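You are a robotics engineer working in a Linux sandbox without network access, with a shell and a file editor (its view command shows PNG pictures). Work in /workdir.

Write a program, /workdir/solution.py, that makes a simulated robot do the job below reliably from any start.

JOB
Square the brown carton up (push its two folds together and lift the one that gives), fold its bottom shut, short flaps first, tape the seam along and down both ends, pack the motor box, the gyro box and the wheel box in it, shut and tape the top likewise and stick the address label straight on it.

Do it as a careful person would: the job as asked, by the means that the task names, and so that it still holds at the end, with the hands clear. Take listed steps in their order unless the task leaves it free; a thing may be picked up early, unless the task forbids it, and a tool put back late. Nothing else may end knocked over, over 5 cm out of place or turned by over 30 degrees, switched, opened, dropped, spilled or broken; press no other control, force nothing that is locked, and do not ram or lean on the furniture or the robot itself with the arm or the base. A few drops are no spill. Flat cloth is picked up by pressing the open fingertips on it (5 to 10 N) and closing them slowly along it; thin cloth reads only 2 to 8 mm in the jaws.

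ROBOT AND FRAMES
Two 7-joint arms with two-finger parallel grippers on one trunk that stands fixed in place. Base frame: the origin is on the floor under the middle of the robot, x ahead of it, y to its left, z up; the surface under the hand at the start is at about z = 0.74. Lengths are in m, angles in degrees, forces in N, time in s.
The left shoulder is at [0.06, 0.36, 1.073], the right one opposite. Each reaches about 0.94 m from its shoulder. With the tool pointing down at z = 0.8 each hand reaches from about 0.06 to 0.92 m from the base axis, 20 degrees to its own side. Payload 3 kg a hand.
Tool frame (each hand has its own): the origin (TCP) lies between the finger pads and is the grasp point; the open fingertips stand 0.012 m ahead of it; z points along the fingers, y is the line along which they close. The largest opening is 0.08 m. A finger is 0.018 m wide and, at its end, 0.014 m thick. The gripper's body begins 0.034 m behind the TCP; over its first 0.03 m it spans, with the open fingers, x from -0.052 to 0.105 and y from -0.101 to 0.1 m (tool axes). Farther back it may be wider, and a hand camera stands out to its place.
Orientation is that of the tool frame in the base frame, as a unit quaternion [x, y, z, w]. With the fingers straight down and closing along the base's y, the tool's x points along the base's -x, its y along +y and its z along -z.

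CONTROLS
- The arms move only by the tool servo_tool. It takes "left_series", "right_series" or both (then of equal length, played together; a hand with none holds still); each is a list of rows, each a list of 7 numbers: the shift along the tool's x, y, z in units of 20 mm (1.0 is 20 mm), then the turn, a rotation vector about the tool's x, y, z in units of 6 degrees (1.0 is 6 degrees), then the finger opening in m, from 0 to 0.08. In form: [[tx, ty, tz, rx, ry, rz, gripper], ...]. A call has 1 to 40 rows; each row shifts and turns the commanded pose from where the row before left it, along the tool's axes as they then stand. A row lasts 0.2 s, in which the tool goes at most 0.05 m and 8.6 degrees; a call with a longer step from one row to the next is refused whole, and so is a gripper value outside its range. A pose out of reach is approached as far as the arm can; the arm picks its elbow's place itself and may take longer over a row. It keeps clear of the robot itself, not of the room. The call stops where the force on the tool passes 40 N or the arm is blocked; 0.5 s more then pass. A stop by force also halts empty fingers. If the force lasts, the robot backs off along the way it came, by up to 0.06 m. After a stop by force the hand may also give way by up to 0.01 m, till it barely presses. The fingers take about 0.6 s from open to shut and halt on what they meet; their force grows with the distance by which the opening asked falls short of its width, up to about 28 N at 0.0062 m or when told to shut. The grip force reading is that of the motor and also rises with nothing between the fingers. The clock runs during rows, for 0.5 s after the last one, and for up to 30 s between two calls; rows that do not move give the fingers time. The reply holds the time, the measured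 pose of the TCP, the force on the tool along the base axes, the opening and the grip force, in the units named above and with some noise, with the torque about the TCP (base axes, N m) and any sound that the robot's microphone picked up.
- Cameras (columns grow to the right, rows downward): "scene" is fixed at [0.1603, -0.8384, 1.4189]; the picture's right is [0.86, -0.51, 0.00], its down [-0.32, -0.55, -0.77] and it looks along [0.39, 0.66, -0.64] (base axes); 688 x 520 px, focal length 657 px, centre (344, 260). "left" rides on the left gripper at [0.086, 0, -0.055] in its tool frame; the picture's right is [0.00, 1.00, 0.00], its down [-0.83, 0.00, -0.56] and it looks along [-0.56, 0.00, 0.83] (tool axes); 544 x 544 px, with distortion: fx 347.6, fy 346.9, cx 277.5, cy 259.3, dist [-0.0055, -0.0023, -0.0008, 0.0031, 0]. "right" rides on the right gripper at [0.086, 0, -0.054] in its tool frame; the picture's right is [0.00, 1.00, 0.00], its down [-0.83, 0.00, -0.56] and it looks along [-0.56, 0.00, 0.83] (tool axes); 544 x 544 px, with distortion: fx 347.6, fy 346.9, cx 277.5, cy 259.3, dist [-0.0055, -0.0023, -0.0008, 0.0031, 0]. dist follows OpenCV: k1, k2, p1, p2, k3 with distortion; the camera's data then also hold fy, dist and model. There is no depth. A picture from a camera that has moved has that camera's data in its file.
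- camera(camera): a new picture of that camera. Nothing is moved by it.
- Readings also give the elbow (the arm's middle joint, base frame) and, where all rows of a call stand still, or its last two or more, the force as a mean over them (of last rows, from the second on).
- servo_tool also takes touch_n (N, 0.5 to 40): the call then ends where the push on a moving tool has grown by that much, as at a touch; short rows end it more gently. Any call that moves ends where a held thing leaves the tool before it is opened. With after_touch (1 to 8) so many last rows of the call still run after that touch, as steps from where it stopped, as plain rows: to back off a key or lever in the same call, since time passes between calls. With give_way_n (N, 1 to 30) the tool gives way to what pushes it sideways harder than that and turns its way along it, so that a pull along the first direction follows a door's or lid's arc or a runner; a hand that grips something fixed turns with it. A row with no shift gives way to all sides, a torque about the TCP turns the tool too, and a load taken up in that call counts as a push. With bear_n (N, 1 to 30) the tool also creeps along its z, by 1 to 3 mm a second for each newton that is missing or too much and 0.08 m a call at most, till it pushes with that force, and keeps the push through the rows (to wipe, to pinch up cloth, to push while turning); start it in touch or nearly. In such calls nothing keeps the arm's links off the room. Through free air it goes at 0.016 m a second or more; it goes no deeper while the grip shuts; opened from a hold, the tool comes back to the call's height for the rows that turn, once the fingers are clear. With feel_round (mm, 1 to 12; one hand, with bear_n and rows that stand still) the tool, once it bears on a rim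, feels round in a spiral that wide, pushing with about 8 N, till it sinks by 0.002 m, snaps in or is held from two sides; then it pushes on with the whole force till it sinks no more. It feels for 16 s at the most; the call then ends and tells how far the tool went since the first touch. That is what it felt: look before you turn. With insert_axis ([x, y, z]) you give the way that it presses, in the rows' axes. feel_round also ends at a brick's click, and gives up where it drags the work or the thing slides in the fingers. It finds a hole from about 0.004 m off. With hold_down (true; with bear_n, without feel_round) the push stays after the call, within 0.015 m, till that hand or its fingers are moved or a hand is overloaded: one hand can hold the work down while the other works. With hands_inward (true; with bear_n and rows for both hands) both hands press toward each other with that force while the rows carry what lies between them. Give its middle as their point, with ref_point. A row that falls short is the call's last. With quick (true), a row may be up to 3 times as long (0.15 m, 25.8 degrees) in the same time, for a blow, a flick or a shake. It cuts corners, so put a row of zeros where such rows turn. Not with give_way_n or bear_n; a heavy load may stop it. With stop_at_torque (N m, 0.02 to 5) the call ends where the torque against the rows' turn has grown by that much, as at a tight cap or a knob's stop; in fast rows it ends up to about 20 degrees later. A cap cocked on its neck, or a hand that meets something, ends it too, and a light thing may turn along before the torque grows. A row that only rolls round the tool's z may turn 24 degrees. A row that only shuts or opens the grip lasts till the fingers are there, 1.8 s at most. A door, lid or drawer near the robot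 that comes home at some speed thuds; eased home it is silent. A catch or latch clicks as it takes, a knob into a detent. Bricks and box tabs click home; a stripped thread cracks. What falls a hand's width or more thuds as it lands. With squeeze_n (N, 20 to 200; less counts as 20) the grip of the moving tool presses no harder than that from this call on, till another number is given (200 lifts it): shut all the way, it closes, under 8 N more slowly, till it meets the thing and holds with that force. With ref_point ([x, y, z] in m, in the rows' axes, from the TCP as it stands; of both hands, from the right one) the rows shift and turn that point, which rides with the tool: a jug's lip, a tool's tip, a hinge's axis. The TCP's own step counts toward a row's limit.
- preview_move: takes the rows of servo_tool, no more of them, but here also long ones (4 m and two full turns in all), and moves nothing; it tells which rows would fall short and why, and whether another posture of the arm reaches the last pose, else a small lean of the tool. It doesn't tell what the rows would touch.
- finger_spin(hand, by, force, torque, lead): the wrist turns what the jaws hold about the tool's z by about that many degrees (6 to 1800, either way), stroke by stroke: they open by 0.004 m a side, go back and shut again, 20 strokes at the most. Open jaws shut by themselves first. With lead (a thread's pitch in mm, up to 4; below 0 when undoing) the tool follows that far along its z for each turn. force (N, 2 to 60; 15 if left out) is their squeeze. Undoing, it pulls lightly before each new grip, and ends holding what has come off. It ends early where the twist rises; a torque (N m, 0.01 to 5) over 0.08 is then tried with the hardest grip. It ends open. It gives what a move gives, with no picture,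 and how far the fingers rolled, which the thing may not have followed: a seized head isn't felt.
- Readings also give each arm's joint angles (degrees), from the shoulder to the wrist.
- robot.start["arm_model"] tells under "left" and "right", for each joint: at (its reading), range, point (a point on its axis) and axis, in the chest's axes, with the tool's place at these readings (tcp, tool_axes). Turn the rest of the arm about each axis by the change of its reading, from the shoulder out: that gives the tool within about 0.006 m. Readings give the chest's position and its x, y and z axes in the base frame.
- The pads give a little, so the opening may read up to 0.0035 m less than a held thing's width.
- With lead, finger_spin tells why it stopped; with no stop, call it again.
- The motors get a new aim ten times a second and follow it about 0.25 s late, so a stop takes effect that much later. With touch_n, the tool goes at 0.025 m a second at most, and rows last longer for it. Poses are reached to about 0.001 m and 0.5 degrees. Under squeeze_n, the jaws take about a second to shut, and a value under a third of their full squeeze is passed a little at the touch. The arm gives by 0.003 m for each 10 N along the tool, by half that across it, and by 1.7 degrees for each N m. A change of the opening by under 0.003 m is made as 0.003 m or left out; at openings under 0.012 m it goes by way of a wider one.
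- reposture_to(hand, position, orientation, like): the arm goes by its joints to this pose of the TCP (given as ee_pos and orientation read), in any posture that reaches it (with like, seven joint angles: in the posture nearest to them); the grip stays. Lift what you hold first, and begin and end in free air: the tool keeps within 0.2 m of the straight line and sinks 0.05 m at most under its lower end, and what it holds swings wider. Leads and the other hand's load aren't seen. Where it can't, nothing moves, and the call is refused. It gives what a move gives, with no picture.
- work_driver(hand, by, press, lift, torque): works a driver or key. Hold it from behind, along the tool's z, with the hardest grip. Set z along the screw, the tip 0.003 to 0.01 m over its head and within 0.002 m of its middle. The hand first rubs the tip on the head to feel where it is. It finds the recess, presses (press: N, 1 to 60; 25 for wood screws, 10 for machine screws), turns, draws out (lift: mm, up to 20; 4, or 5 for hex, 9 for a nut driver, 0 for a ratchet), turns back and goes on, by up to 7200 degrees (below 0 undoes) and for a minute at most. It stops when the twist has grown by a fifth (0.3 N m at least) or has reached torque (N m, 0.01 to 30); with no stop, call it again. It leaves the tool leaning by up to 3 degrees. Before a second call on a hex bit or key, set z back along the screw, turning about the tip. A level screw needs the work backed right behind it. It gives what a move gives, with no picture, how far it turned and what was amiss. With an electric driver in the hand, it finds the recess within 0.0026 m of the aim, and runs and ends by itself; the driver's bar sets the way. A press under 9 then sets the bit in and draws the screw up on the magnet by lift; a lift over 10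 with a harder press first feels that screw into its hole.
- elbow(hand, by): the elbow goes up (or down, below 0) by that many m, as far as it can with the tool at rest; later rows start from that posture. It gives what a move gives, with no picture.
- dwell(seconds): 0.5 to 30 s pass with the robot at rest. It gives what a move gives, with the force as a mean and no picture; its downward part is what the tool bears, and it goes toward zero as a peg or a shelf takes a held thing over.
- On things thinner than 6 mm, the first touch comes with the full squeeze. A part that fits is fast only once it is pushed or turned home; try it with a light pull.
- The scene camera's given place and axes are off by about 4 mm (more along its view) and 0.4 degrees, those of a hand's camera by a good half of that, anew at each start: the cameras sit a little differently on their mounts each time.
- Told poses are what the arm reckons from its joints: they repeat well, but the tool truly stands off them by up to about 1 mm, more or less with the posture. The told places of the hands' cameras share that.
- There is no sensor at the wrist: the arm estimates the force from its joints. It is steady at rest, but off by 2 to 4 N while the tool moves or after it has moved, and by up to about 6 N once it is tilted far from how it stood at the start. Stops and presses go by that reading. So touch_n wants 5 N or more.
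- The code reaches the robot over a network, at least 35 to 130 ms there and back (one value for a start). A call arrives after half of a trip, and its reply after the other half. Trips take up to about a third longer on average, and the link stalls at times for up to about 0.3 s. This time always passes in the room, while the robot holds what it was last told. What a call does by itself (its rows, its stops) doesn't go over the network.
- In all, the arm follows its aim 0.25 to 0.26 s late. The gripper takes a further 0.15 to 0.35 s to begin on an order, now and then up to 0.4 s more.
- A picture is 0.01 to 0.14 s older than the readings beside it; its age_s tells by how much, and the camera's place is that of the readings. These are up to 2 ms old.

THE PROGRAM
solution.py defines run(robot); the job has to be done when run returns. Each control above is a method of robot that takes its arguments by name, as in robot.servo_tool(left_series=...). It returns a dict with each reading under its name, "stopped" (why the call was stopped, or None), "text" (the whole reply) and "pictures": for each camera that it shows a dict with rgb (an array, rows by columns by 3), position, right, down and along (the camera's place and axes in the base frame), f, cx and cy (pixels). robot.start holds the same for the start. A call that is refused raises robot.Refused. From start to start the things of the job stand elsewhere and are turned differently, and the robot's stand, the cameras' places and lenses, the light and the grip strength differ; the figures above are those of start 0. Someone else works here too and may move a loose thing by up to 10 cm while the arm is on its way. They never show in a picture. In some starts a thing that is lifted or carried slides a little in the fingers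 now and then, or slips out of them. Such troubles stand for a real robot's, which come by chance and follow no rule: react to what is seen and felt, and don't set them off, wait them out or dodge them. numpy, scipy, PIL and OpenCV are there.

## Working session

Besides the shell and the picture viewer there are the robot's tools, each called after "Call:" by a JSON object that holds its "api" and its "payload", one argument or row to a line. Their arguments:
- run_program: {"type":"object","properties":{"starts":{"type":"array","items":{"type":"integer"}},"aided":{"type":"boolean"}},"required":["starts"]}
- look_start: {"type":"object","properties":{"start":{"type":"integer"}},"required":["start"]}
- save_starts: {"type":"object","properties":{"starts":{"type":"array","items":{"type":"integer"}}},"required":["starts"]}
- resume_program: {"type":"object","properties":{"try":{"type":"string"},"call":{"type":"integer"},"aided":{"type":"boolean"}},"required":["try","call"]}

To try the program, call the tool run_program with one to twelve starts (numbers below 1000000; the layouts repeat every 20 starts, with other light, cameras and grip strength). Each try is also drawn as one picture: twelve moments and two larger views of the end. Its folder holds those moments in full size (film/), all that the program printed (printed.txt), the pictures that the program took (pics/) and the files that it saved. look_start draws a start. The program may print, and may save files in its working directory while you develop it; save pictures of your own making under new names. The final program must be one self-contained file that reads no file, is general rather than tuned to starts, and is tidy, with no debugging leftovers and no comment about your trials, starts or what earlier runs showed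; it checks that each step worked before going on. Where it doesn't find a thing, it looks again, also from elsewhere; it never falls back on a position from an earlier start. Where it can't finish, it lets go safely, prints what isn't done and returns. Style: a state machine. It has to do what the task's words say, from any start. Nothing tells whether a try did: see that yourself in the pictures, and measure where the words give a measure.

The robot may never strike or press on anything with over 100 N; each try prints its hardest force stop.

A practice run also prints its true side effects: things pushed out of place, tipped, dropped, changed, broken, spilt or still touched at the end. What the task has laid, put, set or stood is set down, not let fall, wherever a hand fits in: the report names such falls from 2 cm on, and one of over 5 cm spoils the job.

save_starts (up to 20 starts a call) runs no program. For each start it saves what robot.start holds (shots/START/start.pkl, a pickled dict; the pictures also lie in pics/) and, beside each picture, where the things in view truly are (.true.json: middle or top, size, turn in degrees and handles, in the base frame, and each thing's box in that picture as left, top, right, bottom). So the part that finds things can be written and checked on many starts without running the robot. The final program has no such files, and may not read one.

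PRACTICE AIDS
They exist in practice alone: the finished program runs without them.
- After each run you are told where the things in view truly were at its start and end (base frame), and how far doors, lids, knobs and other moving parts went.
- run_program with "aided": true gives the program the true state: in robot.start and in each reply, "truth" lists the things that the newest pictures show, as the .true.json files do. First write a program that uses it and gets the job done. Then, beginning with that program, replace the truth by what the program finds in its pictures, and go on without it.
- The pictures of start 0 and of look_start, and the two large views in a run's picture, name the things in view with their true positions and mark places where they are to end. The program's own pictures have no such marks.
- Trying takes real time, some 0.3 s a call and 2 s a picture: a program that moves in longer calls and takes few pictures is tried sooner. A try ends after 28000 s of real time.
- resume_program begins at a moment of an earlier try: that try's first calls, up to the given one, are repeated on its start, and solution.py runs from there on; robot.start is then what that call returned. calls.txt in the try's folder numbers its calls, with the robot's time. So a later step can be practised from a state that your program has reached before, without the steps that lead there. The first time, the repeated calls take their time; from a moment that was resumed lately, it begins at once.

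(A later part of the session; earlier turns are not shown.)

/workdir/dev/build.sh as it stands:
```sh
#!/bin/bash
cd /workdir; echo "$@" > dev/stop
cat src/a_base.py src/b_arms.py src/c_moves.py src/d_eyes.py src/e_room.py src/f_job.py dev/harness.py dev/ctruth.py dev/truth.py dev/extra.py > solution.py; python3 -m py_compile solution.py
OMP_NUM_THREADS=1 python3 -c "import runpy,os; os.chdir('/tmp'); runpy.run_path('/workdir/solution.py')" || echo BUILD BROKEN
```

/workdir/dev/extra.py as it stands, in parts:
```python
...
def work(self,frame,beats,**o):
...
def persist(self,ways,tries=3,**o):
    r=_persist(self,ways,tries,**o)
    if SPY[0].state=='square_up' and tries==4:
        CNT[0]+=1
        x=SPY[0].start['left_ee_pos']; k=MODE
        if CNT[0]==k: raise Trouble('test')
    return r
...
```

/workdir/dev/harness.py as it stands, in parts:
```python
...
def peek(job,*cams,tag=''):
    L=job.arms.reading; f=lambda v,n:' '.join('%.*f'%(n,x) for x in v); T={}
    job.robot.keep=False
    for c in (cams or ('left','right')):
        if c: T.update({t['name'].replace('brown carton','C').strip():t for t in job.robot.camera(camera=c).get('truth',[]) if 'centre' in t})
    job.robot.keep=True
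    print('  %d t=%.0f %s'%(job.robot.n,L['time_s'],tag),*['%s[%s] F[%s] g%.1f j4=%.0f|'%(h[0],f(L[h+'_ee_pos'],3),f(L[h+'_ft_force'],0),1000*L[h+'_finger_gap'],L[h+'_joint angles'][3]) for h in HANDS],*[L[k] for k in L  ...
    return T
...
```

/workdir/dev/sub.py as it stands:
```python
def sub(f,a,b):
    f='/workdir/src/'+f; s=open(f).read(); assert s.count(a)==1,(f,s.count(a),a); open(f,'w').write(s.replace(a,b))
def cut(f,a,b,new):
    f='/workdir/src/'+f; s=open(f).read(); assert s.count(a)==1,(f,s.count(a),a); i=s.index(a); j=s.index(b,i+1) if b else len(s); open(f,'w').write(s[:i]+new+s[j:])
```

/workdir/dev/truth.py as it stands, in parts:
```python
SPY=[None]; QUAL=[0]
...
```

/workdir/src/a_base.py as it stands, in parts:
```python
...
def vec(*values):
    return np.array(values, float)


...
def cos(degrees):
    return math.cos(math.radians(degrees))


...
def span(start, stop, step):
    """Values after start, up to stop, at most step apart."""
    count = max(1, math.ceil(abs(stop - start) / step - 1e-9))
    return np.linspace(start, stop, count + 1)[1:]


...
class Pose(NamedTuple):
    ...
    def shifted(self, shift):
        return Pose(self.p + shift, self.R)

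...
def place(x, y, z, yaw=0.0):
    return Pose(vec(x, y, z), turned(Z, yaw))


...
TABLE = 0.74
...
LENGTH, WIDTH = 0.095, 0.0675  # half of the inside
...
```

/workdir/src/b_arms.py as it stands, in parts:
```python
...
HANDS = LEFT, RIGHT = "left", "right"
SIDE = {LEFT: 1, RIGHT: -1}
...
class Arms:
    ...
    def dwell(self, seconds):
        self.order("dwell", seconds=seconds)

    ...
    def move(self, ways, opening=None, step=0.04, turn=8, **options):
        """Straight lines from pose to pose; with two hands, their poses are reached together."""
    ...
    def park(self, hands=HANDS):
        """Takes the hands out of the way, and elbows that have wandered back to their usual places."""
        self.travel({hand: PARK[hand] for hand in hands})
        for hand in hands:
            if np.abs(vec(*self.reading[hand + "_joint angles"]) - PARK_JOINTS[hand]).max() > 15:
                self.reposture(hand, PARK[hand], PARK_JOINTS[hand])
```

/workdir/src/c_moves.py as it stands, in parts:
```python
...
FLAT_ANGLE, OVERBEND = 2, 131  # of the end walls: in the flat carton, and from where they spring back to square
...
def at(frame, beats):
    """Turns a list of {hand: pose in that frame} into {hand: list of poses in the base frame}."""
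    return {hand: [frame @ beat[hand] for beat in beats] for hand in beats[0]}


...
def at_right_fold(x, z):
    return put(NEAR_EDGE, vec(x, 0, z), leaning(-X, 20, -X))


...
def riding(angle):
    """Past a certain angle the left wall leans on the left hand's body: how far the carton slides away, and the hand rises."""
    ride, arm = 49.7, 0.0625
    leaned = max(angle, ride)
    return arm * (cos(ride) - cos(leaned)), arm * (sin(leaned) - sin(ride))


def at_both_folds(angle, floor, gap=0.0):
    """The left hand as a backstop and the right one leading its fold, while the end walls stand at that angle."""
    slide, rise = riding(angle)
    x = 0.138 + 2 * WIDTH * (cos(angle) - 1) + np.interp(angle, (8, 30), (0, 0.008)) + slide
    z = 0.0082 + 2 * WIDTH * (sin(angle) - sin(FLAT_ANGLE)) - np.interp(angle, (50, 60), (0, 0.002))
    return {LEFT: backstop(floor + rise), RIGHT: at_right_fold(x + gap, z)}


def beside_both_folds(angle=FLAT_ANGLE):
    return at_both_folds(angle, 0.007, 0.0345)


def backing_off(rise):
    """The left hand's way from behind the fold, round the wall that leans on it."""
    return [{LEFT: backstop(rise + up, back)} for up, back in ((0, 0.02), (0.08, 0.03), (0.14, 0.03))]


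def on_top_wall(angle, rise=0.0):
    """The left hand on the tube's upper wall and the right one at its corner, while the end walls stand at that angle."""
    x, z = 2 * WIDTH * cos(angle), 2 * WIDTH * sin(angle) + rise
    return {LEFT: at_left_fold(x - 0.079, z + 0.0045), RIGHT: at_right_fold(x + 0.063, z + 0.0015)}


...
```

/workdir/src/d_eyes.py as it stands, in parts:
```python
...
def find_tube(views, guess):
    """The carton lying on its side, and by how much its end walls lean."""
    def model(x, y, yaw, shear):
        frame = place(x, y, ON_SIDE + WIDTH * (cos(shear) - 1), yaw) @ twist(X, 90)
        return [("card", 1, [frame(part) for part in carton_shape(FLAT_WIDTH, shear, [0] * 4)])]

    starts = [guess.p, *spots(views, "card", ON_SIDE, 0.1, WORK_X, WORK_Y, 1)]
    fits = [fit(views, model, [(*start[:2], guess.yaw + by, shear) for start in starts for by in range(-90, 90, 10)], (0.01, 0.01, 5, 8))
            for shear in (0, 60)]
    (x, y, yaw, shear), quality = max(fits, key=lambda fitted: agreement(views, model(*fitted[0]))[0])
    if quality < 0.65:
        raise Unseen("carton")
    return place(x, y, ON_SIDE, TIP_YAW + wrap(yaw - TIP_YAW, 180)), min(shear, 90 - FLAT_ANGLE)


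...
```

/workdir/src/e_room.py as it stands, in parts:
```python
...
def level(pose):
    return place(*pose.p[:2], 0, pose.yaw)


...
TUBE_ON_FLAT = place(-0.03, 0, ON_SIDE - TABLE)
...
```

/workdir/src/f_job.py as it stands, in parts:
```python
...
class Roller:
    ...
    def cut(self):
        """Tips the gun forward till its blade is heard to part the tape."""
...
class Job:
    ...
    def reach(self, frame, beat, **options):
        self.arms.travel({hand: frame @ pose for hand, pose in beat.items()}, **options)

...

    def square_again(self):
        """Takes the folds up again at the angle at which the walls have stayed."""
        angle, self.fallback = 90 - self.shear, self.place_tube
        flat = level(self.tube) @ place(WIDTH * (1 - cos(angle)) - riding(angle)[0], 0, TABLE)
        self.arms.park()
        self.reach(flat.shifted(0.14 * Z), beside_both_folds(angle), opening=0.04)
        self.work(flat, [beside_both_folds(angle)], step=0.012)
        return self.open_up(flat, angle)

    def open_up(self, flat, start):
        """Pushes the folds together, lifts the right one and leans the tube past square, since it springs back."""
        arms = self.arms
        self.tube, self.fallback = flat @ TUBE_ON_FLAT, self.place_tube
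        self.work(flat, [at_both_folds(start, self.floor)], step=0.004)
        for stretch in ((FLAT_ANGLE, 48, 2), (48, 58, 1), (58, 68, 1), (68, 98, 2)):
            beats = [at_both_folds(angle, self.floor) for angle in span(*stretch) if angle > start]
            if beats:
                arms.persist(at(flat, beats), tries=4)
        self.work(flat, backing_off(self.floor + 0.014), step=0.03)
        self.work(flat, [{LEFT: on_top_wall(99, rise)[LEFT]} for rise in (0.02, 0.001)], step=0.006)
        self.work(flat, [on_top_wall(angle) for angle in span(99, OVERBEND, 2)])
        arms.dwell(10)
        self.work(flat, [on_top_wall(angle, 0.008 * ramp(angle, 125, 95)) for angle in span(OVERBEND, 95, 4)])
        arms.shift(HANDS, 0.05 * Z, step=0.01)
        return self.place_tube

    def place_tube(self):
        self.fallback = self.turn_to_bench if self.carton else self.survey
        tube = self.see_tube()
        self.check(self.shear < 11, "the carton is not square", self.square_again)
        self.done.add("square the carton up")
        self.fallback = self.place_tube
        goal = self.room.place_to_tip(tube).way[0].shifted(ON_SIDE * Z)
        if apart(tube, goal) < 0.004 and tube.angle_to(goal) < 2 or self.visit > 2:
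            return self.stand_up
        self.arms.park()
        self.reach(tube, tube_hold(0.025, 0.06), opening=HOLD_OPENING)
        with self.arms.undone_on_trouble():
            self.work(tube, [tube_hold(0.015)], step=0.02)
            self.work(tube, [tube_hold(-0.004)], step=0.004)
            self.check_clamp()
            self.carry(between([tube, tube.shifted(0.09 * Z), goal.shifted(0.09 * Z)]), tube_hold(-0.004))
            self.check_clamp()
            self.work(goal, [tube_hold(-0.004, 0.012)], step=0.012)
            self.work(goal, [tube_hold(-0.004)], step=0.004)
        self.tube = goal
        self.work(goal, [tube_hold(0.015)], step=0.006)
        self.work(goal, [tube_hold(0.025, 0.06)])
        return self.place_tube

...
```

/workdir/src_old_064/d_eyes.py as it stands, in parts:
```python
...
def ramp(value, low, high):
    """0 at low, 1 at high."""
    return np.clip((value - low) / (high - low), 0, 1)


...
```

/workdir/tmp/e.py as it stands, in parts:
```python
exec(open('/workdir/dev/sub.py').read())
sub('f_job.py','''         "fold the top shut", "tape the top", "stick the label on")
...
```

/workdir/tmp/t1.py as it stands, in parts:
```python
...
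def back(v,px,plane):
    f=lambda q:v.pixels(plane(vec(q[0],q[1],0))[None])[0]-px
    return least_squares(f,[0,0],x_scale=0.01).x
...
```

Call:
{"api": "resume_program", "payload": {
  "try": "119_start111",
  "call": 43,
  "aided": true
}}

```text
start 111: the program ran to its end; ended at 168 s after 105 calls; force stops 0; side effects: none; picture: runs/121_start111/film.png
truly, at the start (base frame, m): brown carton middle [0.424, -0.122, 0.742], turned -90.0 degrees; motor box middle [0.583, -0.055, 0.758], turned -111.0 degrees; brown carton inside top [0.385, -0.122, 0.811], turned -90.0 degrees; gyro box middle [0.323, 0.13, 0.753], turned 126.0 degrees; wheel box middle [0.467, 0.164, 0.755], turned 139.0 degrees; address label middle [0.547, 0.08, 0.815], turned -90.0 degrees; label feeder middle [0.585, 0.08, 0.777], turned -90.0 degrees; brown carton back top flap middle [0.503, -0.257, 0.75], turned to 0.0 degrees (shut 90.0, open 0.0); brown carton back wall middle [0.424, -0.257, 0.75], turned to 178.0 degrees (shut 90.0, open 0.0); brown carton back bottom flap middle [0.345, -0.257, 0.75], turned to 0.0 degrees (shut 90.0, open 0.0); brown carton front top flap middle [0.503, -0.122, 0.742], turned to 0.0 degrees (shut 90.0, open 0.0); brown carton left top flap middle [0.499, -0.095, 0.748], turned to 0.0 degrees (shut 90.0, open 0.0); brown carton left wall middle [0.424, -0.095, 0.748], turned to 2.0 degrees (shut 90.0, open 0.0); brown carton front bottom flap middle [0.345, -0.122, 0.742], turned to 0.0 degrees (shut 90.0, open 0.0); brown carton left bottom flap middle [0.349, -0.095, 0.748], turned to 0.0 degrees (shut 90.0, open 0.0); red tape gun middle [0.453, -0.476, 0.769], turned 2.0 degrees
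truly, at the end (base frame, m): brown carton middle [0.428, -0.152, 0.853], turned -100.0 degrees; motor box middle [0.642, -0.066, 0.758], turned -111.0 degrees; gyro box middle [0.323, 0.13, 0.753], turned 126.0 degrees; wheel box middle [0.467, 0.164, 0.755], turned 139.0 degrees; address label middle [0.547, 0.08, 0.815], turned -90.0 degrees; red tape gun middle [0.453, -0.476, 0.769], turned 2.0 degrees; brown carton right top flap middle [0.343, -0.258, 0.928], turned to 1.0 degrees (shut 90.0, open 0.0); new propeller middle [0.449, -0.61, 0.765], turned 0.0 degrees; brown carton left top flap middle [0.375, -0.068, 0.928], turned to 0.4 degrees (shut 90.0, open 0.0); brown carton right wall middle [0.343, -0.259, 0.853], turned to 70.6 degrees (shut 90.0, open 0.0); label feeder middle [0.585, 0.08, 0.777], turned -90.0 degrees; thick washer middle [0.354, -0.702, 0.751], turned 90.0 degrees; brown carton left wall middle [0.375, -0.068, 0.853], turned to 70.6 degrees (shut 90.0, open 0.0); brown carton front top flap middle [0.428, -0.152, 0.932], turned to 0.0 degrees (shut 90.0, open 0.0); brown carton back top flap middle [0.29, -0.174, 0.932], turned to -1.0 degrees (shut 90.0, open 0.0); brown carton right bottom flap middle [0.344, -0.259, 0.778], turned to 0.0 degrees (shut 90.0, open 0.0)
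truly, parts that move: brown carton back top flap turns from 90 (shut) to 0 (open) degrees: 0 at the start, -1 to 0 on the way, -1 at the end; brown carton back wall turns from 90 (shut) to 0 (open) degrees: 178 at the start, 109.4 to 178 on the way, 109.4 at the end; brown carton back bottom flap turns from 90 (shut) to 0 (open) degrees: 0 at the start, 0 to 0.3 on the way, 0.3 at the end; brown carton front top flap turns from 90 (shut) to 0 (open) degrees: 0 at the start, 0 to 0.1 on the way, 0 at the end; brown carton left top flap turns from 90 (shut) to 0 (open) degrees: 0 at the start, 0 to 0.4 on the way, 0.4 at the end; brown carton left wall turns from 90 (shut) to 0 (open) degrees: 2 at the start, 2 to 70.6 on the way, 70.6 at the end; brown carton front bottom flap turns from 90 (shut) to 0 (open) degrees: 0 at the start, 0 to 1.3 on the way, 1.3 at the end; brown carton left bottom flap turns from 90 (shut) to 0 (open) degrees: 0 at the start, 0 to 0 on the way, -0 at the end
```

```bash
cd /workdir; cat runs/121*/log.txt | cut -c1-200; echo 5 > dev/mode
```

```text
resumed /workdir/runs/119_start111/ck_043_square_up.pkl
   48 carton at 0.440 -0.160 -66 err  -0.9  -1.5  -1.1 q0.80
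square_up: test
  56 t=82  l[0.364 0.009 0.754] F[-5 10 6] g39.8 j4=144| r[0.492 -0.265 0.855] F[1 -8 6] g40.1 j4=144|  lw=49.6 | C [0.41, -0.086, 0.742] yaw -65.0 tilt 0
      l [ 42  27   5 144  -8   6 -11] elbow [0.22 0.21 1.32]
      r [-32  12  39 144  21  35  55] elbow [ 0.2  -0.38  1.37]
== place_tube call 57 t=83
   62 tube at 0.327 -0.189 -25 shear -2.0 err  31.3 -27.4  74.7 (19.4) q0.71
   NOTE 65 ['left hand out of reach, approached as far as the arm can: row 11 (row 11: the arm would meet the other arm; short by 0.015 m and 1.0 degrees)']
   NOTE 67 ['left hand out of reach, approached as far as the arm can: row 4 (row 4: the arm would meet the other arm; short by 0.019 m and 0.0 degrees)']
place_tube: the left hand fell short
  70 t=103  l[0.205 -0.114 1.040] F[-0 1 -1] g41.8 j4=131| r[0.452 -0.245 1.040] F[-0 0 2] g42.2 j4=125|  lw=70.6 | C [0.428, -0.152, 0.853] yaw -100.0 tilt 90
      l [ 16 -11  64 131 -22  58  63] elbow [0.02 0.3  1.39]
      r [-13  -4  29 125   2  88  43] elbow [ 0.12 -0.33  1.39]
== place_tube call 71 t=104
   STOP 72 stopped in row 7 (left hand): the arm was blocked (arm near the other arm); the commanded pose is now the measured one
   NOTE 72 ['left hand out of reach, approached as far as the arm can: row 7 (row 7: the arm would meet the other arm; short by 0.007 m and 4.0 degrees)']
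place_tube: a move was stopped in row 7 (left hand): the arm was blocked (arm near the other arm)
  75 t=109  l[0.264 -0.121 1.041] F[1 0 -2] g79.9 j4=128| r[0.380 -0.209 1.040] F[-1 1 0] g79.9 j4=149|  lw=70.6 | C [0.428, -0.152, 0.853] yaw -100.0 tilt 90
      l [ 18  -5  53 128 -17  54  19] elbow [0.06 0.29 1.39]
      r [ 70 -37 -42 149 -21  70  49] elbow [ 0.06 -0.51  1.36]
== survey call 76 t=110
   86 fit_shape: the carton was not found q0.08
survey: the carton was not found
  89 t=120  l[0.625 0.112 1.155] F[-1 0 2] g79.9 j4=77| r[0.626 -0.290 1.155] F[-1 0 0] g79.9 j4=88|  lw=70.6 | C [0.428, -0.152, 0.853] yaw -100.0 tilt 90
      l [ 4 21 22 77 -2 96 26] elbow [0.24 0.31 1.34]
      r [ 62  24 -69  88  21  97  -8] elbow [ 0.2  -0.26  1.35]
== survey call 90 t=121
   100 fit_shape: the carton was not found q0.13
survey: the carton was not found
  103 t=130  l[0.610 0.021 1.155] F[-1 1 2] g79.9 j4=68| r[0.626 -0.389 1.155] F[-1 1 1] g79.9 j4=89|  lw=70.6 | C [0.428, -0.152, 0.853] yaw -100.0 tilt 90
      l [12 28 25 68 -3 98 36] elbow [0.26 0.28 1.32]
      r [ 118  -26 -107   89  -22   97   13] elbow [ 0.2  -0.46  1.35]
== survey call 104 t=132
   114 fit_shape: the carton was not found q0.10
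survey: the carton was not found
  117 t=140  l[0.625 0.062 1.155] F[-2 -1 2] g79.9 j4=69| r[0.626 -0.339 1.155] F[-1 0 2] g79.9 j4=89|  lw=70.6 | C [0.428, -0.152, 0.853] yaw -100.0 tilt 90
      l [ 9 27 24 69 -3 98 32] elbow [0.26 0.3  1.32]
      r [ 124  -25 -108   89  -20   97   17] elbow [ 0.21 -0.45  1.35]
== survey call 118 t=142
   128 fit_shape: the carton was not found q0.08
survey: the carton was not found
  131 t=152  l[0.625 0.111 1.155] F[-1 -0 -0] g79.9 j4=76| r[0.626 -0.289 1.155] F[-1 1 2] g79.9 j4=88|  lw=70.6 | C [0.428, -0.152, 0.853] yaw -100.0 tilt 90
      l [ 4 22 23 76 -2 96 27] elbow [0.24 0.31 1.34]
      r [ 128  -28 -105   88  -22   97   24] elbow [ 0.23 -0.45  1.34]
== survey call 132 t=153
   142 fit_shape: the carton was not found q0.13
survey: the carton was not found
  145 t=162  l[0.610 0.021 1.155] F[-2 0 1] g79.9 j4=67| r[0.625 -0.389 1.155] F[-0 -1 2] g79.9 j4=90|  lw=70.6 | C [0.428, -0.152, 0.853] yaw -100.0 tilt 90
      l [12 29 25 67 -4 98 36] elbow [0.26 0.28 1.32]
      r [ 117  -28 -104   90  -24   98   14] elbow [ 0.21 -0.47  1.34]
end 148 168.4 not done: ['fold the bottom shut', 'tape the bottom', 'pack the motor box', 'pack the gyro box', 'pack the wheel box', 'fold the top shut', 'tape the top', 'stick the label on']
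```

Call:
{"api": "resume_program", "payload": {
  "try": "119_start107",
  "call": 30,
  "aided": true
}}

```text
start 107: the program ran to its end; ended at 307 s after 154 calls; force stops 2, the hardest at 46 N; side effects: none; picture: runs/122_start107/film.png
truly, at the start (base frame, m): motor box middle [0.399, 0.09, 0.758], turned -112.0 degrees; brown carton inside top [0.456, -0.182, 0.811], turned -34.0 degrees; gyro box middle [0.395, 0.19, 0.753], turned -49.0 degrees; wheel box middle [0.516, 0.189, 0.755], turned 9.0 degrees; address label middle [0.607, 0.17, 0.815], turned -90.0 degrees; brown carton back bottom flap middle [0.546, -0.29, 0.75], turned to 0.0 degrees (shut 90.0, open 0.0); brown carton right bottom flap middle [0.571, -0.302, 0.744], turned to -0.0 degrees (shut 90.0, open 0.0); brown carton back wall middle [0.59, -0.224, 0.75], turned to 178.0 degrees (shut 90.0, open 0.0); red tape gun middle [0.508, -0.439, 0.769], turned 9.0 degrees; label feeder middle [0.645, 0.17, 0.777], turned -90.0 degrees; brown carton back top flap middle [0.633, -0.158, 0.75], turned to 0.0 degrees (shut 90.0, open 0.0); brown carton front bottom flap middle [0.434, -0.216, 0.742], turned to 0.0 degrees (shut 90.0, open 0.0); carton leaflet middle [0.856, -0.268, 0.873], turned -88.0 degrees; brown carton left bottom flap middle [0.413, -0.197, 0.748], turned to 0.0 degrees (shut 90.0, open 0.0); brown carton left wall middle [0.454, -0.134, 0.748], turned to 2.0 degrees (shut 90.0, open 0.0); brown carton front top flap middle [0.521, -0.084, 0.742], turned to 0.0 degrees (shut 90.0, open 0.0)
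truly, at the end (base frame, m): brown carton middle [0.359, -0.009, 0.761], turned -36.0 degrees; motor box middle [0.361, 0.139, 0.758], turned -160.0 degrees; gyro box middle [0.396, 0.193, 0.753], turned -48.0 degrees; wheel box middle [0.516, 0.189, 0.755], turned 9.0 degrees; address label middle [0.607, 0.17, 0.815], turned -90.0 degrees; brown carton left top flap middle [0.358, 0.083, 0.838], turned to -1.4 degrees (shut 90.0, open 0.0); brown carton back top flap middle [0.469, 0.004, 0.875], turned to 0.0 degrees (shut 90.0, open 0.0); new propeller middle [0.499, -0.56, 0.765], turned 0.0 degrees; red tape gun middle [0.508, -0.439, 0.769], turned 9.0 degrees; brown carton left wall middle [0.314, 0.022, 0.836], turned to 64.0 degrees (shut 90.0, open 0.0); thick washer middle [0.404, -0.652, 0.751], turned 90.0 degrees; brown carton back wall middle [0.422, -0.06, 0.873], turned to 116.0 degrees (shut 90.0, open 0.0); brown carton front top flap middle [0.406, 0.055, 0.764], turned to 1.4 degrees (shut 90.0, open 0.0); label feeder middle [0.645, 0.17, 0.777], turned -90.0 degrees; knurled nut middle [0.404, -0.704, 0.753], turned 90.0 degrees; spinner cone middle [0.404, -0.764, 0.771], turned 90.0 degrees
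truly, parts that move: brown carton back bottom flap turns from 90 (shut) to 0 (open) degrees: 0 at the start, 0 to 0 on the way, 0 at the end; brown carton right bottom flap turns from 90 (shut) to 0 (open) degrees: -0 at the start, -0 to 0.1 on the way, 0.1 at the end; brown carton back wall turns from 90 (shut) to 0 (open) degrees: 178 at the start, 63.6 to 178 on the way, 116 at the end; brown carton back top flap turns from 90 (shut) to 0 (open) degrees: 0 at the start, 0 to 0 on the way, 0 at the end; brown carton front bottom flap turns from 90 (shut) to 0 (open) degrees: 0 at the start, 0 to 1.5 on the way, 1.3 at the end; brown carton left bottom flap turns from 90 (shut) to 0 (open) degrees: 0 at the start, 0 to 0 on the way, 0 at the end; brown carton left wall turns from 90 (shut) to 0 (open) degrees: 2 at the start, 2 to 116.4 on the way, 64 at the end; brown carton front top flap turns from 90 (shut) to 0 (open) degrees: 0 at the start, 0 to 4.8 on the way, 1.4 at the end
```

```bash
cd /workdir; cat runs/122*/log.txt | cut -c1-200
```

```text
resumed /workdir/runs/119_start107/ck_030_square_up.pkl
   35 carton at 0.523 -0.171 -40 err  -2.4  -1.0  -1.0 q0.78
   46 l give [0.5 0.8 0.1] F [ 1.  1. -1.] r give [ 0.2 -0.4  0.9] F [-0.  0.  5.] lw 105.3 [-17.   2.   2.] 0
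   49 l give [ 1.  -0.3  0.4] F [-0. -0.  2.] r give [ 0.2 -0.4  0.9] F [0. 1. 5.] lw 105.2 [-17.   2.   2.] 0
   52 l give [1.1 0.9 0.3] F [ 1. -1. -1.] r give [-0.5  0.1  1. ] F [1. 1. 2.] lw 116.4 [-23.   3.   2.] 0
   56 l give [1.4 0.3 0.3] F [-1.  1. -1.] r give [-0.5 -0.6  1.1] F [-2.  1.  1.] lw 88.0 [-42.   2.   2.] 0
== place_tube call 58 t=93
   63 tube at 0.506 -0.156 -40 shear 20.7 err   0.3   0.1  -0.7 (20.4) q0.96
place_tube: the carton is not square
  66 t=100  l[0.474 -0.029 1.027] F[1 1 -0] g80.0 j4=128| r[0.518 -0.270 1.027] F[-1 2 3] g80.0 j4=137|  lw=69.6 | C [0.488, -0.141, 0.742] yaw -39.0 tilt 0
      l [ 17   1  24 128  15  39 -48] elbow [0.13 0.3  1.39]
      r [   9  -10   -3  137   18   55 -105] elbow [ 0.09 -0.36  1.4 ]
== square_again call 67 t=103
   76 l give [0.1 0.4 0. ] F [ 0.  1. -0.] r give [-0.4 -0.1 -0.3] F [0. 2. 0.] lw 71.0 [-98.   2.   2.] 0
   79 l give [1.1 0.5 0.1] F [0. 1. 0.] r give [-0.6 -0.3 -0.1] F [-2.  2.  1.] lw 69.3 [-99.   2.   2.] 0
   82 l give [ 0.9 -0.1  0. ] F [2. 0. 1.] r give [-0.7 -0.5  0.6] F [1. 1. 3.] lw 44.9 [-213.    2.    2.] 0
   86 l give [ 1.  -0.1 -0.3] F [ 1.  1. -1.] r give [-0.1 -0.9  0.3] F [-2.  1.  0.] lw 47.0 [-213.    2.    2.] 0
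== place_tube call 88 t=148
   93 tube at 0.393 -0.064 -38 shear 44.6 err  -3.4  -3.5   1.7 (43.0) q0.97
place_tube: the carton is not square
  96 t=156  l[0.481 -0.032 1.028] F[1 -0 0] g80.0 j4=126| r[0.523 -0.273 1.027] F[-1 2 1] g80.0 j4=136|  lw=47 | C [0.363, -0.034, 0.742] yaw -40.0 tilt 0
      l [ 21   2  20 126  14  40 -48] elbow [0.13 0.3  1.39]
      r [  -5   -9   11  136   21   56 -107] elbow [ 0.09 -0.35  1.4 ]
== square_again call 97 t=158
   108 l give [1.5 0.1 0.7] F [ 1. -0. -2.] r give [-0.6  0.3 -0.6] F [-0.  1.  0.] lw 71.8 [-100.    4.   20.] 9
   STOP 109 stopped in row 16 (left hand): the force on the tool passed its limit at 45 N (the readings are from after the stop); the commanded pose is now the measured one
   111 l give [0. 0. 0.] F [ 1.  1. -0.] r give [0. 0. 0.] F [-1.  1.  1.] lw 62.4 [-97.  11.  22.] 12
square_again: a move was stopped in row 16 (left hand): the force on the tool passed its limit at 45 N
  114 t=188  l[0.303 0.010 0.904] F[1 1 -0] g40.0 j4=153| r[0.463 -0.121 0.885] F[-0 1 1] g40.0 j4=138|  lw=62.4 | C [0.34, -0.008, 0.762] yaw -41.0 tilt 12
      l [ 17  -5  39 153   4  29  16] elbow [0.08 0.3  1.39]
      r [-16  12  42 138  15  42  53] elbow [ 0.19 -0.34  1.37]
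== place_tube call 115 t=190
   120 tube at 0.394 -0.040 -37 shear 35.2 err   0.4   0.7  -1.2 (30.1) q0.96
place_tube: the carton is not square
  123 t=198  l[0.360 0.062 1.027] F[1 1 0] g80.0 j4=154| r[0.410 -0.179 1.027] F[-0 1 1] g80.0 j4=152|  lw=59.9 | C [0.358, -0.013, 0.76] yaw -36.0 tilt 11
      l [ 32 -24  11 154  22  39 -52] elbow [0.   0.38 1.39]
      r [   2  -26   19  152   30   55 -100] elbow [-0.01 -0.34  1.39]
== square_again call 124 t=200
   136 l give [-0.1  0.1  0. ] F [ 0.  1. -0.] r give [-0.3 -0.3  0. ] F [-1.  0.  2.] lw 47.5 [-68.   1.  22.] 12
   139 l give [ 0.6 -0.2  0.1] F [ 1. -0.  0.] r give [-0.1 -0.3  0. ] F [-1.  0.  2.] lw 47.5 [-68.   1.  22.] 12
   142 l give [0.9 0.1 0. ] F [ 0. -0.  0.] r give [ 0.1 -0.1  0.4] F [2. 1. 2.] lw 39.5 [-100.    1.   25.] 14
   146 l give [0.3 0.  0.2] F [ 0.  0. -0.] r give [ 0.4 -0.3  0.4] F [-1.  1. -0.] lw 43.6 [-100.    1.   27.] 15
== place_tube call 148 t=252
   153 tube at 0.381 -0.029 -36 shear 55.3 err  -1.5  -0.7   0.3 (46.4) q0.94
place_tube: the carton is not square
  156 t=259  l[0.363 0.083 1.027] F[2 0 1] g80.0 j4=156| r[0.416 -0.157 1.027] F[-1 2 1] g80.0 j4=150|  ftf=1.7 lw=43.6 | C [0.334, 0.006, 0.767] yaw -36.0 tilt 15
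      l [ 41 -27  -1 156  15  38 -48] elbow [0.01 0.41 1.39]
      r [ 11 -23  14 150  26  53 -96] elbow [ 0.01 -0.35  1.4 ]
== square_again call 157 t=262
   168 l give [ 1.  -0.2  1. ] F [ 1.  0. -0.] r give [-0.2  0.8  2.4] F [1. 0. 6.] lw 112.3 [-26.  -2.  19.] 11
   STOP 169 stopped in row 15 (left hand): the force on the tool passed its limit at 46 N (the readings are from after the stop); the commanded pose is now the measured one
   171 l give [0. 0. 0.] F [-0.  0. -0.] r give [0. 0. 0.] F [2. 0. 2.] lw 101.9 [-30.  -0.  18.] 9
square_again: a move was stopped in row 15 (left hand): the force on the tool passed its limit at 46 N
  174 t=292  l[0.276 0.046 0.906] F[-0 0 -0] g40.0 j4=162| r[0.449 -0.077 0.889] F[2 -1 2] g40.0 j4=136|  ftf=4.4 lw=102.1 | C [0.366, -0.019, 0.758] yaw -37.0 tilt 10
      l [ 37 -12  20 162   6  27  15] elbow [0.05 0.33 1.4 ]
      r [-10  12  42 136  14  42  57] elbow [ 0.2  -0.33  1.37]
== place_tube call 175 t=294
   180 tube at 0.394 -0.036 -37 shear 28.6 err   4.1   1.0  -0.6 (26.0) q0.95
place_tube: the carton is not square
  183 t=302  l[0.335 0.102 1.027] F[1 0 0] g80.0 j4=162| r[0.396 -0.137 1.026] F[-1 1 1] g80.0 j4=151|  lw=64 | C [0.359, -0.009, 0.761] yaw -36.0 tilt 11
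      l [ 46 -34  -6 162   9  39 -41] elbow [-0.01  0.44  1.38]
      r [  8 -25  20 151  30  54 -96] elbow [-0.01 -0.34  1.39]
end 184 306.6 not done: ['square the carton up', 'fold the bottom shut', 'tape the bottom', 'pack the motor box', 'pack the gyro box', 'pack the wheel box', 'fold the top shut', 'tape the top', 'stick
```

```bash
cd /workdir; cat > tmp/e1.py <<'EOF'
exec(open('/workdir/dev/sub.py').read())
sub('d_eyes.py','if quality < 0.65:','if quality < 0.75:')
sub('c_moves.py','def at_both_folds(angle, floor, gap=0.0):','def at_both_folds(angle, floor, gap=0.0, lift=0.0):')
sub('c_moves.py','at_right_fold(x + gap, z)}','at_right_fold(x + gap, z + lift)}')
sub('c_moves.py','''def beside_both_folds(angle=FLAT_ANGLE):
    return at_both_folds(angle, 0.007, 0.0345)
''','''def beside_both_folds(angle=FLAT_ANGLE, gap=0.0345):
    return at_both_folds(angle, 0.007, gap, 0.005 * ramp(angle, 10, 60))
''')
cut('f_job.py','    def square_again(self):','    def place_tube(self):','''    def square_again(self):
        """Takes the folds up again at the angle at which the walls have stayed."""
        angle, self.fallback = 90 - self.shear, self.place_tube
        flat = level(self.tube) @ place(WIDTH * (1 - cos(angle)) - riding(angle)[0], 0, TABLE)
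        self.arms.park()
        self.reach(flat.shifted(0.14 * Z), beside_both_folds(angle), opening=0.04)
        self.work(flat, [beside_both_folds(angle)], step=0.012)
        self.work(flat, [beside_both_folds(angle, 0.006)], step=0.004)
        return self.open_up(flat, angle)

    def open_up(self, flat, start):
        """Pushes the folds together, lifts the right one and leans the tube past square, since it springs back."""
        arms = self.arms
        self.tube, self.fallback = flat @ TUBE_ON_FLAT, self.place_tube
        try:
            self.work(flat, [at_both_folds(start, self.floor)], step=0.004)
            for first, last, step in ((FLAT_ANGLE, 48, 2), (48, 58, 1), (58, 68, 1), (68, 98, 2)):
                if last > start:
                    arms.persist(at(flat, [at_both_folds(angle, self.floor) for angle in span(max(first, start), last, step)]), tries=4)
            self.work(flat, backing_off(self.floor + 0.014), step=0.03)
            self.work(flat, [{LEFT: on_top_wall(99, rise)[LEFT]} for rise in (0.02, 0.001)], step=0.006)
            self.work(flat, [on_top_wall(angle) for angle in span(99, OVERBEND, 2)])
            arms.dwell(10)
            self.work(flat, [on_top_wall(angle, 0.008 * ramp(angle, 125, 95)) for angle in span(OVERBEND, 95, 4)])
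        finally:
            arms.move({hand: [arms.aim[hand].shifted(flat.R @ vec(-0.035 * SIDE[hand], 0, 0.025))] for hand in HANDS}, step=0.006)
        return self.place_tube

''')
EOF
python3 tmp/e1.py; python3 - <<'EOF'
s=open('/workdir/dev/extra.py').read()
s=s.replace("""    if SPY[0].state=='square_up' and tries==4:""","""    if SPY[0].state in('square_up','square_again') and tries==4: peek(SPY[0].job,'left','right')
    if SPY[0].state=='square_up' and tries==4:""")
open('/workdir/dev/extra.py','w').write(s)
EOF
echo 5 > dev/mode; dev/build.sh stand_up turn_to_bench survey_
```

```text
(no output)
```

Call:
{"api": "resume_program", "payload": {
  "try": "119_start107",
  "call": 30,
  "aided": true
}}

```text
start 107: the program ran to its end; ended at 194 s after 91 calls; force stops 0; side effects: none; picture: runs/123_start107/film.png
truly, at the start (base frame, m): motor box middle [0.399, 0.09, 0.758], turned -112.0 degrees; brown carton inside top [0.456, -0.182, 0.811], turned -34.0 degrees; gyro box middle [0.395, 0.19, 0.753], turned -49.0 degrees; wheel box middle [0.516, 0.189, 0.755], turned 9.0 degrees; address label middle [0.607, 0.17, 0.815], turned -90.0 degrees; brown carton back bottom flap middle [0.546, -0.29, 0.75], turned to 0.0 degrees (shut 90.0, open 0.0); brown carton right bottom flap middle [0.571, -0.302, 0.744], turned to -0.0 degrees (shut 90.0, open 0.0); brown carton back wall middle [0.59, -0.224, 0.75], turned to 178.0 degrees (shut 90.0, open 0.0); red tape gun middle [0.508, -0.439, 0.769], turned 9.0 degrees; label feeder middle [0.645, 0.17, 0.777], turned -90.0 degrees; brown carton back top flap middle [0.633, -0.158, 0.75], turned to 0.0 degrees (shut 90.0, open 0.0); brown carton front bottom flap middle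 [0.434, -0.216, 0.742], turned to 0.0 degrees (shut 90.0, open 0.0); carton leaflet middle [0.856, -0.268, 0.873], turned -88.0 degrees; brown carton left bottom flap middle [0.413, -0.197, 0.748], turned to 0.0 degrees (shut 90.0, open 0.0); brown carton left wall middle [0.454, -0.134, 0.748], turned to 2.0 degrees (shut 90.0, open 0.0); brown carton front top flap middle [0.521, -0.084, 0.742], turned to 0.0 degrees (shut 90.0, open 0.0)
truly, at the end (base frame, m): brown carton middle [0.521, -0.17, 0.742], turned -98.0 degrees; motor box middle [0.399, 0.09, 0.758], turned -112.0 degrees; gyro box middle [0.395, 0.19, 0.753], turned -49.0 degrees; wheel box middle [0.516, 0.189, 0.755], turned 9.0 degrees; address label middle [0.607, 0.17, 0.815], turned -90.0 degrees; brown carton back bottom flap middle [0.442, -0.159, 0.88], turned to 0.0 degrees (shut 90.0, open 0.0); brown carton back top flap middle [0.599, -0.181, 0.88], turned to 0.0 degrees (shut 90.0, open 0.0); brown carton back wall middle [0.521, -0.17, 0.88], turned to 90.1 degrees (shut 90.0, open 0.0); brown carton right bottom flap middle [0.433, -0.256, 0.811], turned to 0.0 degrees (shut 90.0, open 0.0); brown carton left top flap middle [0.609, -0.085, 0.811], turned to -0.0 degrees (shut 90.0, open 0.0); brown carton right wall middle [0.507, -0.266, 0.811], turned to 89.9 degrees (shut 90.0, open 0.0); brown carton left wall middle [0.534, -0.074, 0.811], turned to 89.9 degrees (shut 90.0, open 0.0); brown carton right top flap middle [0.582, -0.276, 0.811], turned to -0.0 degrees (shut 90.0, open 0.0); brown carton left bottom flap middle [0.46, -0.064, 0.811], turned to -0.0 degrees (shut 90.0, open 0.0); brown carton front bottom flap middle [0.442, -0.159, 0.742], turned to 0.1 degrees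 (shut 90.0, open 0.0); brown carton front top flap middle [0.599, -0.181, 0.742], turned to 0.1 degrees (shut 90.0, open 0.0)
truly, parts that move: brown carton back bottom flap turns from 90 (shut) to 0 (open) degrees: 0 at the start, 0 to 0 on the way, 0 at the end; brown carton right bottom flap turns from 90 (shut) to 0 (open) degrees: -0 at the start, -0 to -0 on the way, 0 at the end; brown carton back wall turns from 90 (shut) to 0 (open) degrees: 178 at the start, 45.5 to 178 on the way, 90.1 at the end; brown carton back top flap turns from 90 (shut) to 0 (open) degrees: 0 at the start, 0 to 0 on the way, 0 at the end; brown carton front bottom flap turns from 90 (shut) to 0 (open) degrees: 0 at the start, 0 to 0.1 on the way, 0.1 at the end; brown carton left bottom flap turns from 90 (shut) to 0 (open) degrees: 0 at the start, 0 to 0 on the way, -0 at the end; brown carton left wall turns from 90 (shut) to 0 (open) degrees: 2 at the start, 2 to 134.5 on the way, 89.9 at the end; brown carton front top flap turns from 90 (shut) to 0 (open) degrees: 0 at the start, 0 to 0.1 on the way, 0.1 at the end
```

```bash
cd /workdir; cat runs/123*/log.txt | cut -c1-200 | head -60
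```

```text
resumed /workdir/runs/119_start107/ck_030_square_up.pkl
   35 carton at 0.523 -0.171 -39 err  -2.3  -1.7  -0.2 q0.78
  42 t=58  l[0.378 -0.053 0.753] F[-6 6 2] g40.0 j4=132| r[0.610 -0.244 0.856] F[4 -3 3] g40.0 j4=114|  lw=50.2 | C [0.461, -0.119, 0.742] yaw -39.0 tilt 0
  45 t=61  l[0.379 -0.054 0.757] F[-4 4 -1] g40.0 j4=132| r[0.600 -0.236 0.867] F[5 -1 0] g40.0 j4=116|  lw=58.2 | C [0.464, -0.121, 0.742] yaw -39.0 tilt 0
  48 t=64  l[0.379 -0.054 0.763] F[-6 6 1] g40.0 j4=133| r[0.592 -0.230 0.877] F[6 -4 1] g40.0 j4=117|  lw=64.5 | C [0.467, -0.124, 0.743] yaw -39.0 tilt 1
  51 t=68  l[0.378 -0.053 0.766] F[-7 6 -2] g40.0 j4=133| r[0.564 -0.207 0.886] F[8 -5 2] g40.0 j4=122|  lw=108.2 | C [0.515, -0.162, 0.745] yaw -39.0 tilt 0
   54 l give [ 0.3  0.5 -0.8] F [ 1.  1. -1.] r give [ 0.5 -0.8  1.6] F [0. 1. 3.] lw 104.2 [-20.   2.   2.] 0
   57 l give [0.7 0.2 0.9] F [1. 1. 1.] r give [ 0.7 -0.8  1.5] F [-1.  1.  4.] lw 104.2 [-20.   2.   2.] 0
   60 l give [0.8 0.8 0.5] F [ 0.  1. -0.] r give [ 0.1 -0.9  1.3] F [0. 0. 1.] lw 116.1 [-22.   2.   2.] 0
   64 l give [1.1 0.3 0.3] F [-0.  0. -0.] r give [ 0.6 -1.   1. ] F [-2.  0.  1.] lw 87.7 [-40.   2.   2.] 0
== place_tube call 66 t=94
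   71 tube at 0.508 -0.157 -40 shear 20.7 err   0.6   0.2  -0.5 (20.7) q0.96
place_tube: the carton is not square
  74 t=102  l[0.474 -0.029 1.027] F[1 0 0] g80.0 j4=128| r[0.518 -0.272 1.028] F[-0 1 2] g80.0 j4=137|  lw=69.3 | C [0.489, -0.142, 0.742] yaw -39.0 tilt 0
      l [ 20   1  22 128  15  39 -48] elbow [0.13 0.3  1.39]
      r [   7  -10   -1  137   19   56 -106] elbow [ 0.09 -0.36  1.4 ]
== square_again call 75 t=104
  84 t=123  l[0.387 -0.058 0.767] F[-5 4 -1] g40.0 j4=132| r[0.570 -0.211 0.883] F[6 -3 2] g40.0 j4=122|  lw=112.6 | C [0.525, -0.173, 0.747] yaw -40.0 tilt 2
   87 l give [-0.6  0.7  0.7] F [ 0.  1. -1.] r give [ 1.  -1.6  0.1] F [-1.  0.  0.] lw 107.4 [-12.  -1.   2.] 0
   90 l give [0.8 0.4 0.8] F [ 1.  0. -0.] r give [ 0.9 -1.5  0.1] F [-1.  0.  1.] lw 107.3 [-12.  -1.   2.] 0
   93 l give [ 0.8 -0.7  0.6] F [ 1.  1. -0.] r give [ 0.2 -0.7  0.4] F [-1.  1.  2.] lw 134.4 [-25.  -1.   2.] 0
   97 l give [ 0.6 -0.2  1.3] F [ 1.  1. -0.] r give [ 0.8 -0.9 -0.4] F [-2.  2.  1.] lw 95.4 [-25.  -1.   2.] 0
== place_tube call 99 t=151
   104 tube at 0.505 -0.156 -40 shear -1.8 err  -0.7   0.4   0.1 (-1.3) q0.83
== place_tube call 115 t=184
   120 tube at 0.520 -0.170 -98 shear 0.6 err  -0.2  -0.7  -0.1 (0.1) q0.83
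== stand_up call 121 t=194
end 121 193.7 not done: ['fold the bottom shut', 'tape the bottom', 'pack the motor box', 'pack the gyro box', 'pack the wheel box', 'fold the top shut', 'tape the top', 'stick the label on']
```

```bash
cd /workdir; echo 4 > dev/mode; sed -i "s/ and tries==4: peek(SPY\[0\].job,'left','right')/ and tries==4 and 0: pass/" dev/extra.py; dev/build.sh stand_up turn_to_bench
```

```text
(no output)
```

Call:
{"api": "resume_program", "payload": {
  "try": "119_start107",
  "call": 30,
  "aided": true
}}

```text
start 107: the program ran to its end; ended at 183 s after 75 calls; force stops 2, the hardest at 40 N; side effects: none; picture: runs/124_start107/film.png
truly, at the start (base frame, m): motor box middle [0.399, 0.09, 0.758], turned -112.0 degrees; brown carton inside top [0.456, -0.182, 0.811], turned -34.0 degrees; gyro box middle [0.395, 0.19, 0.753], turned -49.0 degrees; wheel box middle [0.516, 0.189, 0.755], turned 9.0 degrees; address label middle [0.607, 0.17, 0.815], turned -90.0 degrees; brown carton back bottom flap middle [0.546, -0.29, 0.75], turned to 0.0 degrees (shut 90.0, open 0.0); brown carton right bottom flap middle [0.571, -0.302, 0.744], turned to -0.0 degrees (shut 90.0, open 0.0); brown carton back wall middle [0.59, -0.224, 0.75], turned to 178.0 degrees (shut 90.0, open 0.0); red tape gun middle [0.508, -0.439, 0.769], turned 9.0 degrees; label feeder middle [0.645, 0.17, 0.777], turned -90.0 degrees; brown carton back top flap middle [0.633, -0.158, 0.75], turned to 0.0 degrees (shut 90.0, open 0.0); brown carton front bottom flap middle [0.434, -0.216, 0.742], turned to 0.0 degrees (shut 90.0, open 0.0); carton leaflet middle [0.856, -0.268, 0.873], turned -88.0 degrees; brown carton left bottom flap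 middle [0.413, -0.197, 0.748], turned to 0.0 degrees (shut 90.0, open 0.0); brown carton left wall middle [0.454, -0.134, 0.748], turned to 2.0 degrees (shut 90.0, open 0.0); brown carton front top flap middle [0.521, -0.084, 0.742], turned to 0.0 degrees (shut 90.0, open 0.0)
truly, at the end (base frame, m): brown carton middle [0.518, -0.17, 0.742], turned -99.0 degrees; motor box middle [0.399, 0.09, 0.758], turned -112.0 degrees; gyro box middle [0.395, 0.19, 0.753], turned -49.0 degrees; wheel box middle [0.516, 0.189, 0.755], turned 9.0 degrees; address label middle [0.607, 0.17, 0.815], turned -90.0 degrees; brown carton back bottom flap middle [0.44, -0.157, 0.88], turned to 0.0 degrees (shut 90.0, open 0.0); brown carton back top flap middle [0.596, -0.18, 0.88], turned to 0.0 degrees (shut 90.0, open 0.0); brown carton back wall middle [0.518, -0.169, 0.88], turned to 89.5 degrees (shut 90.0, open 0.0); brown carton right bottom flap middle [0.429, -0.254, 0.811], turned to 0.0 degrees (shut 90.0, open 0.0); brown carton left top flap middle [0.607, -0.085, 0.811], turned to 0.0 degrees (shut 90.0, open 0.0); brown carton right wall middle [0.504, -0.265, 0.811], turned to 90.5 degrees (shut 90.0, open 0.0); brown carton left wall middle [0.532, -0.074, 0.811], turned to 90.5 degrees (shut 90.0, open 0.0); brown carton right top flap middle [0.578, -0.276, 0.811], turned to -0.0 degrees (shut 90.0, open 0.0); brown carton left bottom flap middle [0.458, -0.062, 0.811], turned to 0.0 degrees (shut 90.0, open 0.0); brown carton front bottom flap middle [0.44, -0.158, 0.742], turned to 0.1 degrees (shut 90.0, open 0.0); brown carton front top flap middle [0.596, -0.182, 0.742], turned to 0.1 degrees (shut 90.0, open 0.0)
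truly, parts that move: brown carton back bottom flap turns from 90 (shut) to 0 (open) degrees: 0 at the start, 0 to 0 on the way, 0 at the end; brown carton right bottom flap turns from 90 (shut) to 0 (open) degrees: -0 at the start, -0 to -0 on the way, 0 at the end; brown carton back wall turns from 90 (shut) to 0 (open) degrees: 178 at the start, 45 to 178 on the way, 89.5 at the end; brown carton back top flap turns from 90 (shut) to 0 (open) degrees: 0 at the start, 0 to 0 on the way, 0 at the end; brown carton front bottom flap turns from 90 (shut) to 0 (open) degrees: 0 at the start, 0 to 0.1 on the way, 0.1 at the end; brown carton left bottom flap turns from 90 (shut) to 0 (open) degrees: 0 at the start, 0 to 0 on the way, 0 at the end; brown carton left wall turns from 90 (shut) to 0 (open) degrees: 2 at the start, 2 to 135 on the way, 90.5 at the end; brown carton front top flap turns from 90 (shut) to 0 (open) degrees: 0 at the start, 0 to 0.1 on the way, 0.1 at the end
```

```bash
cd /workdir; cat runs/124*/log.txt | cut -c1-200 | head -40; echo 1 > dev/mode
```

```text
resumed /workdir/runs/119_start107/ck_030_square_up.pkl
   35 carton at 0.523 -0.171 -40 err  -2.4  -1.0  -1.0 q0.78
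   STOP 40 stopped in row 13 (left hand): the force on the tool passed its limit at 40 N (the readings are from after the stop); the commanded pose is now the measured one
   STOP 41 stopped in row 3 (left hand): the force on the tool passed its limit at 40 N (the readings are from after the stop); the commanded pose is now the measured one
square_up: test
  49 t=74  l[0.353 -0.033 0.792] F[1 -0 -2] g40.0 j4=140| r[0.587 -0.223 0.908] F[-1 3 -0] g40.0 j4=117|  lw=42.6 | C [0.468, -0.124, 0.742] yaw -39.0 tilt 0
      l [ 36  23  13 140 -26  13  34] elbow [0.21 0.23 1.33]
      r [  8  19   2 117  17  58  39] elbow [ 0.24 -0.33  1.35]
== place_tube call 50 t=76
   55 tube at 0.506 -0.154 -39 shear 46.9 err  -0.9   0.5  -0.5 (47.4) q0.97
place_tube: the carton is not square
  58 t=84  l[0.472 -0.028 1.027] F[1 -0 -0] g80.0 j4=129| r[0.518 -0.269 1.026] F[-1 0 0] g80.0 j4=137|  lw=42.6 | C [0.468, -0.124, 0.742] yaw -39.0 tilt 0
      l [ 25   0  16 129  15  39 -49] elbow [0.12 0.3  1.39]
      r [   8  -10   -1  137   19   56 -105] elbow [ 0.09 -0.36  1.4 ]
== square_again call 59 t=86
   71 l give [-0.   0.3  0.1] F [ 1.  0. -1.] r give [-1.5  0.6 -0.2] F [0. 1. 2.] lw 107.4 [-14.  -0.   2.] 0
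   74 l give [ 0.3 -0.4  1.2] F [-0. -0. -2.] r give [-1.4  0.6 -0.2] F [-1.  1.  4.] lw 107.4 [-14.  -0.   2.] 0
   77 l give [1.4 0.3 0.4] F [-0.  1.  0.] r give [-2.   0.3 -0.5] F [-0.  1.  4.] lw 135.0 [-27.  -1.   2.] 0
   81 l give [0.5 0.1 1.8] F [ 1.  2. -0.] r give [-1.6 -0.1 -1.1] F [-2.  1.  0.] lw 96.6 [-27.  -1.   2.] 0
== place_tube call 83 t=140
   88 tube at 0.497 -0.148 -40 shear -2.1 err  -0.5   0.6   0.3 (-1.9) q0.82
== place_tube call 99 t=173
   104 tube at 0.517 -0.169 -99 shear 0.1 err  -0.6  -0.9   0.3 (-0.5) q0.83
== stand_up call 105 t=183
end 105 182.6 not done: ['fold the bottom shut', 'tape the bottom', 'pack the motor box', 'pack the gyro box', 'pack the wheel box', 'fold the top shut', 'tape the top', 'stick the label on']
```

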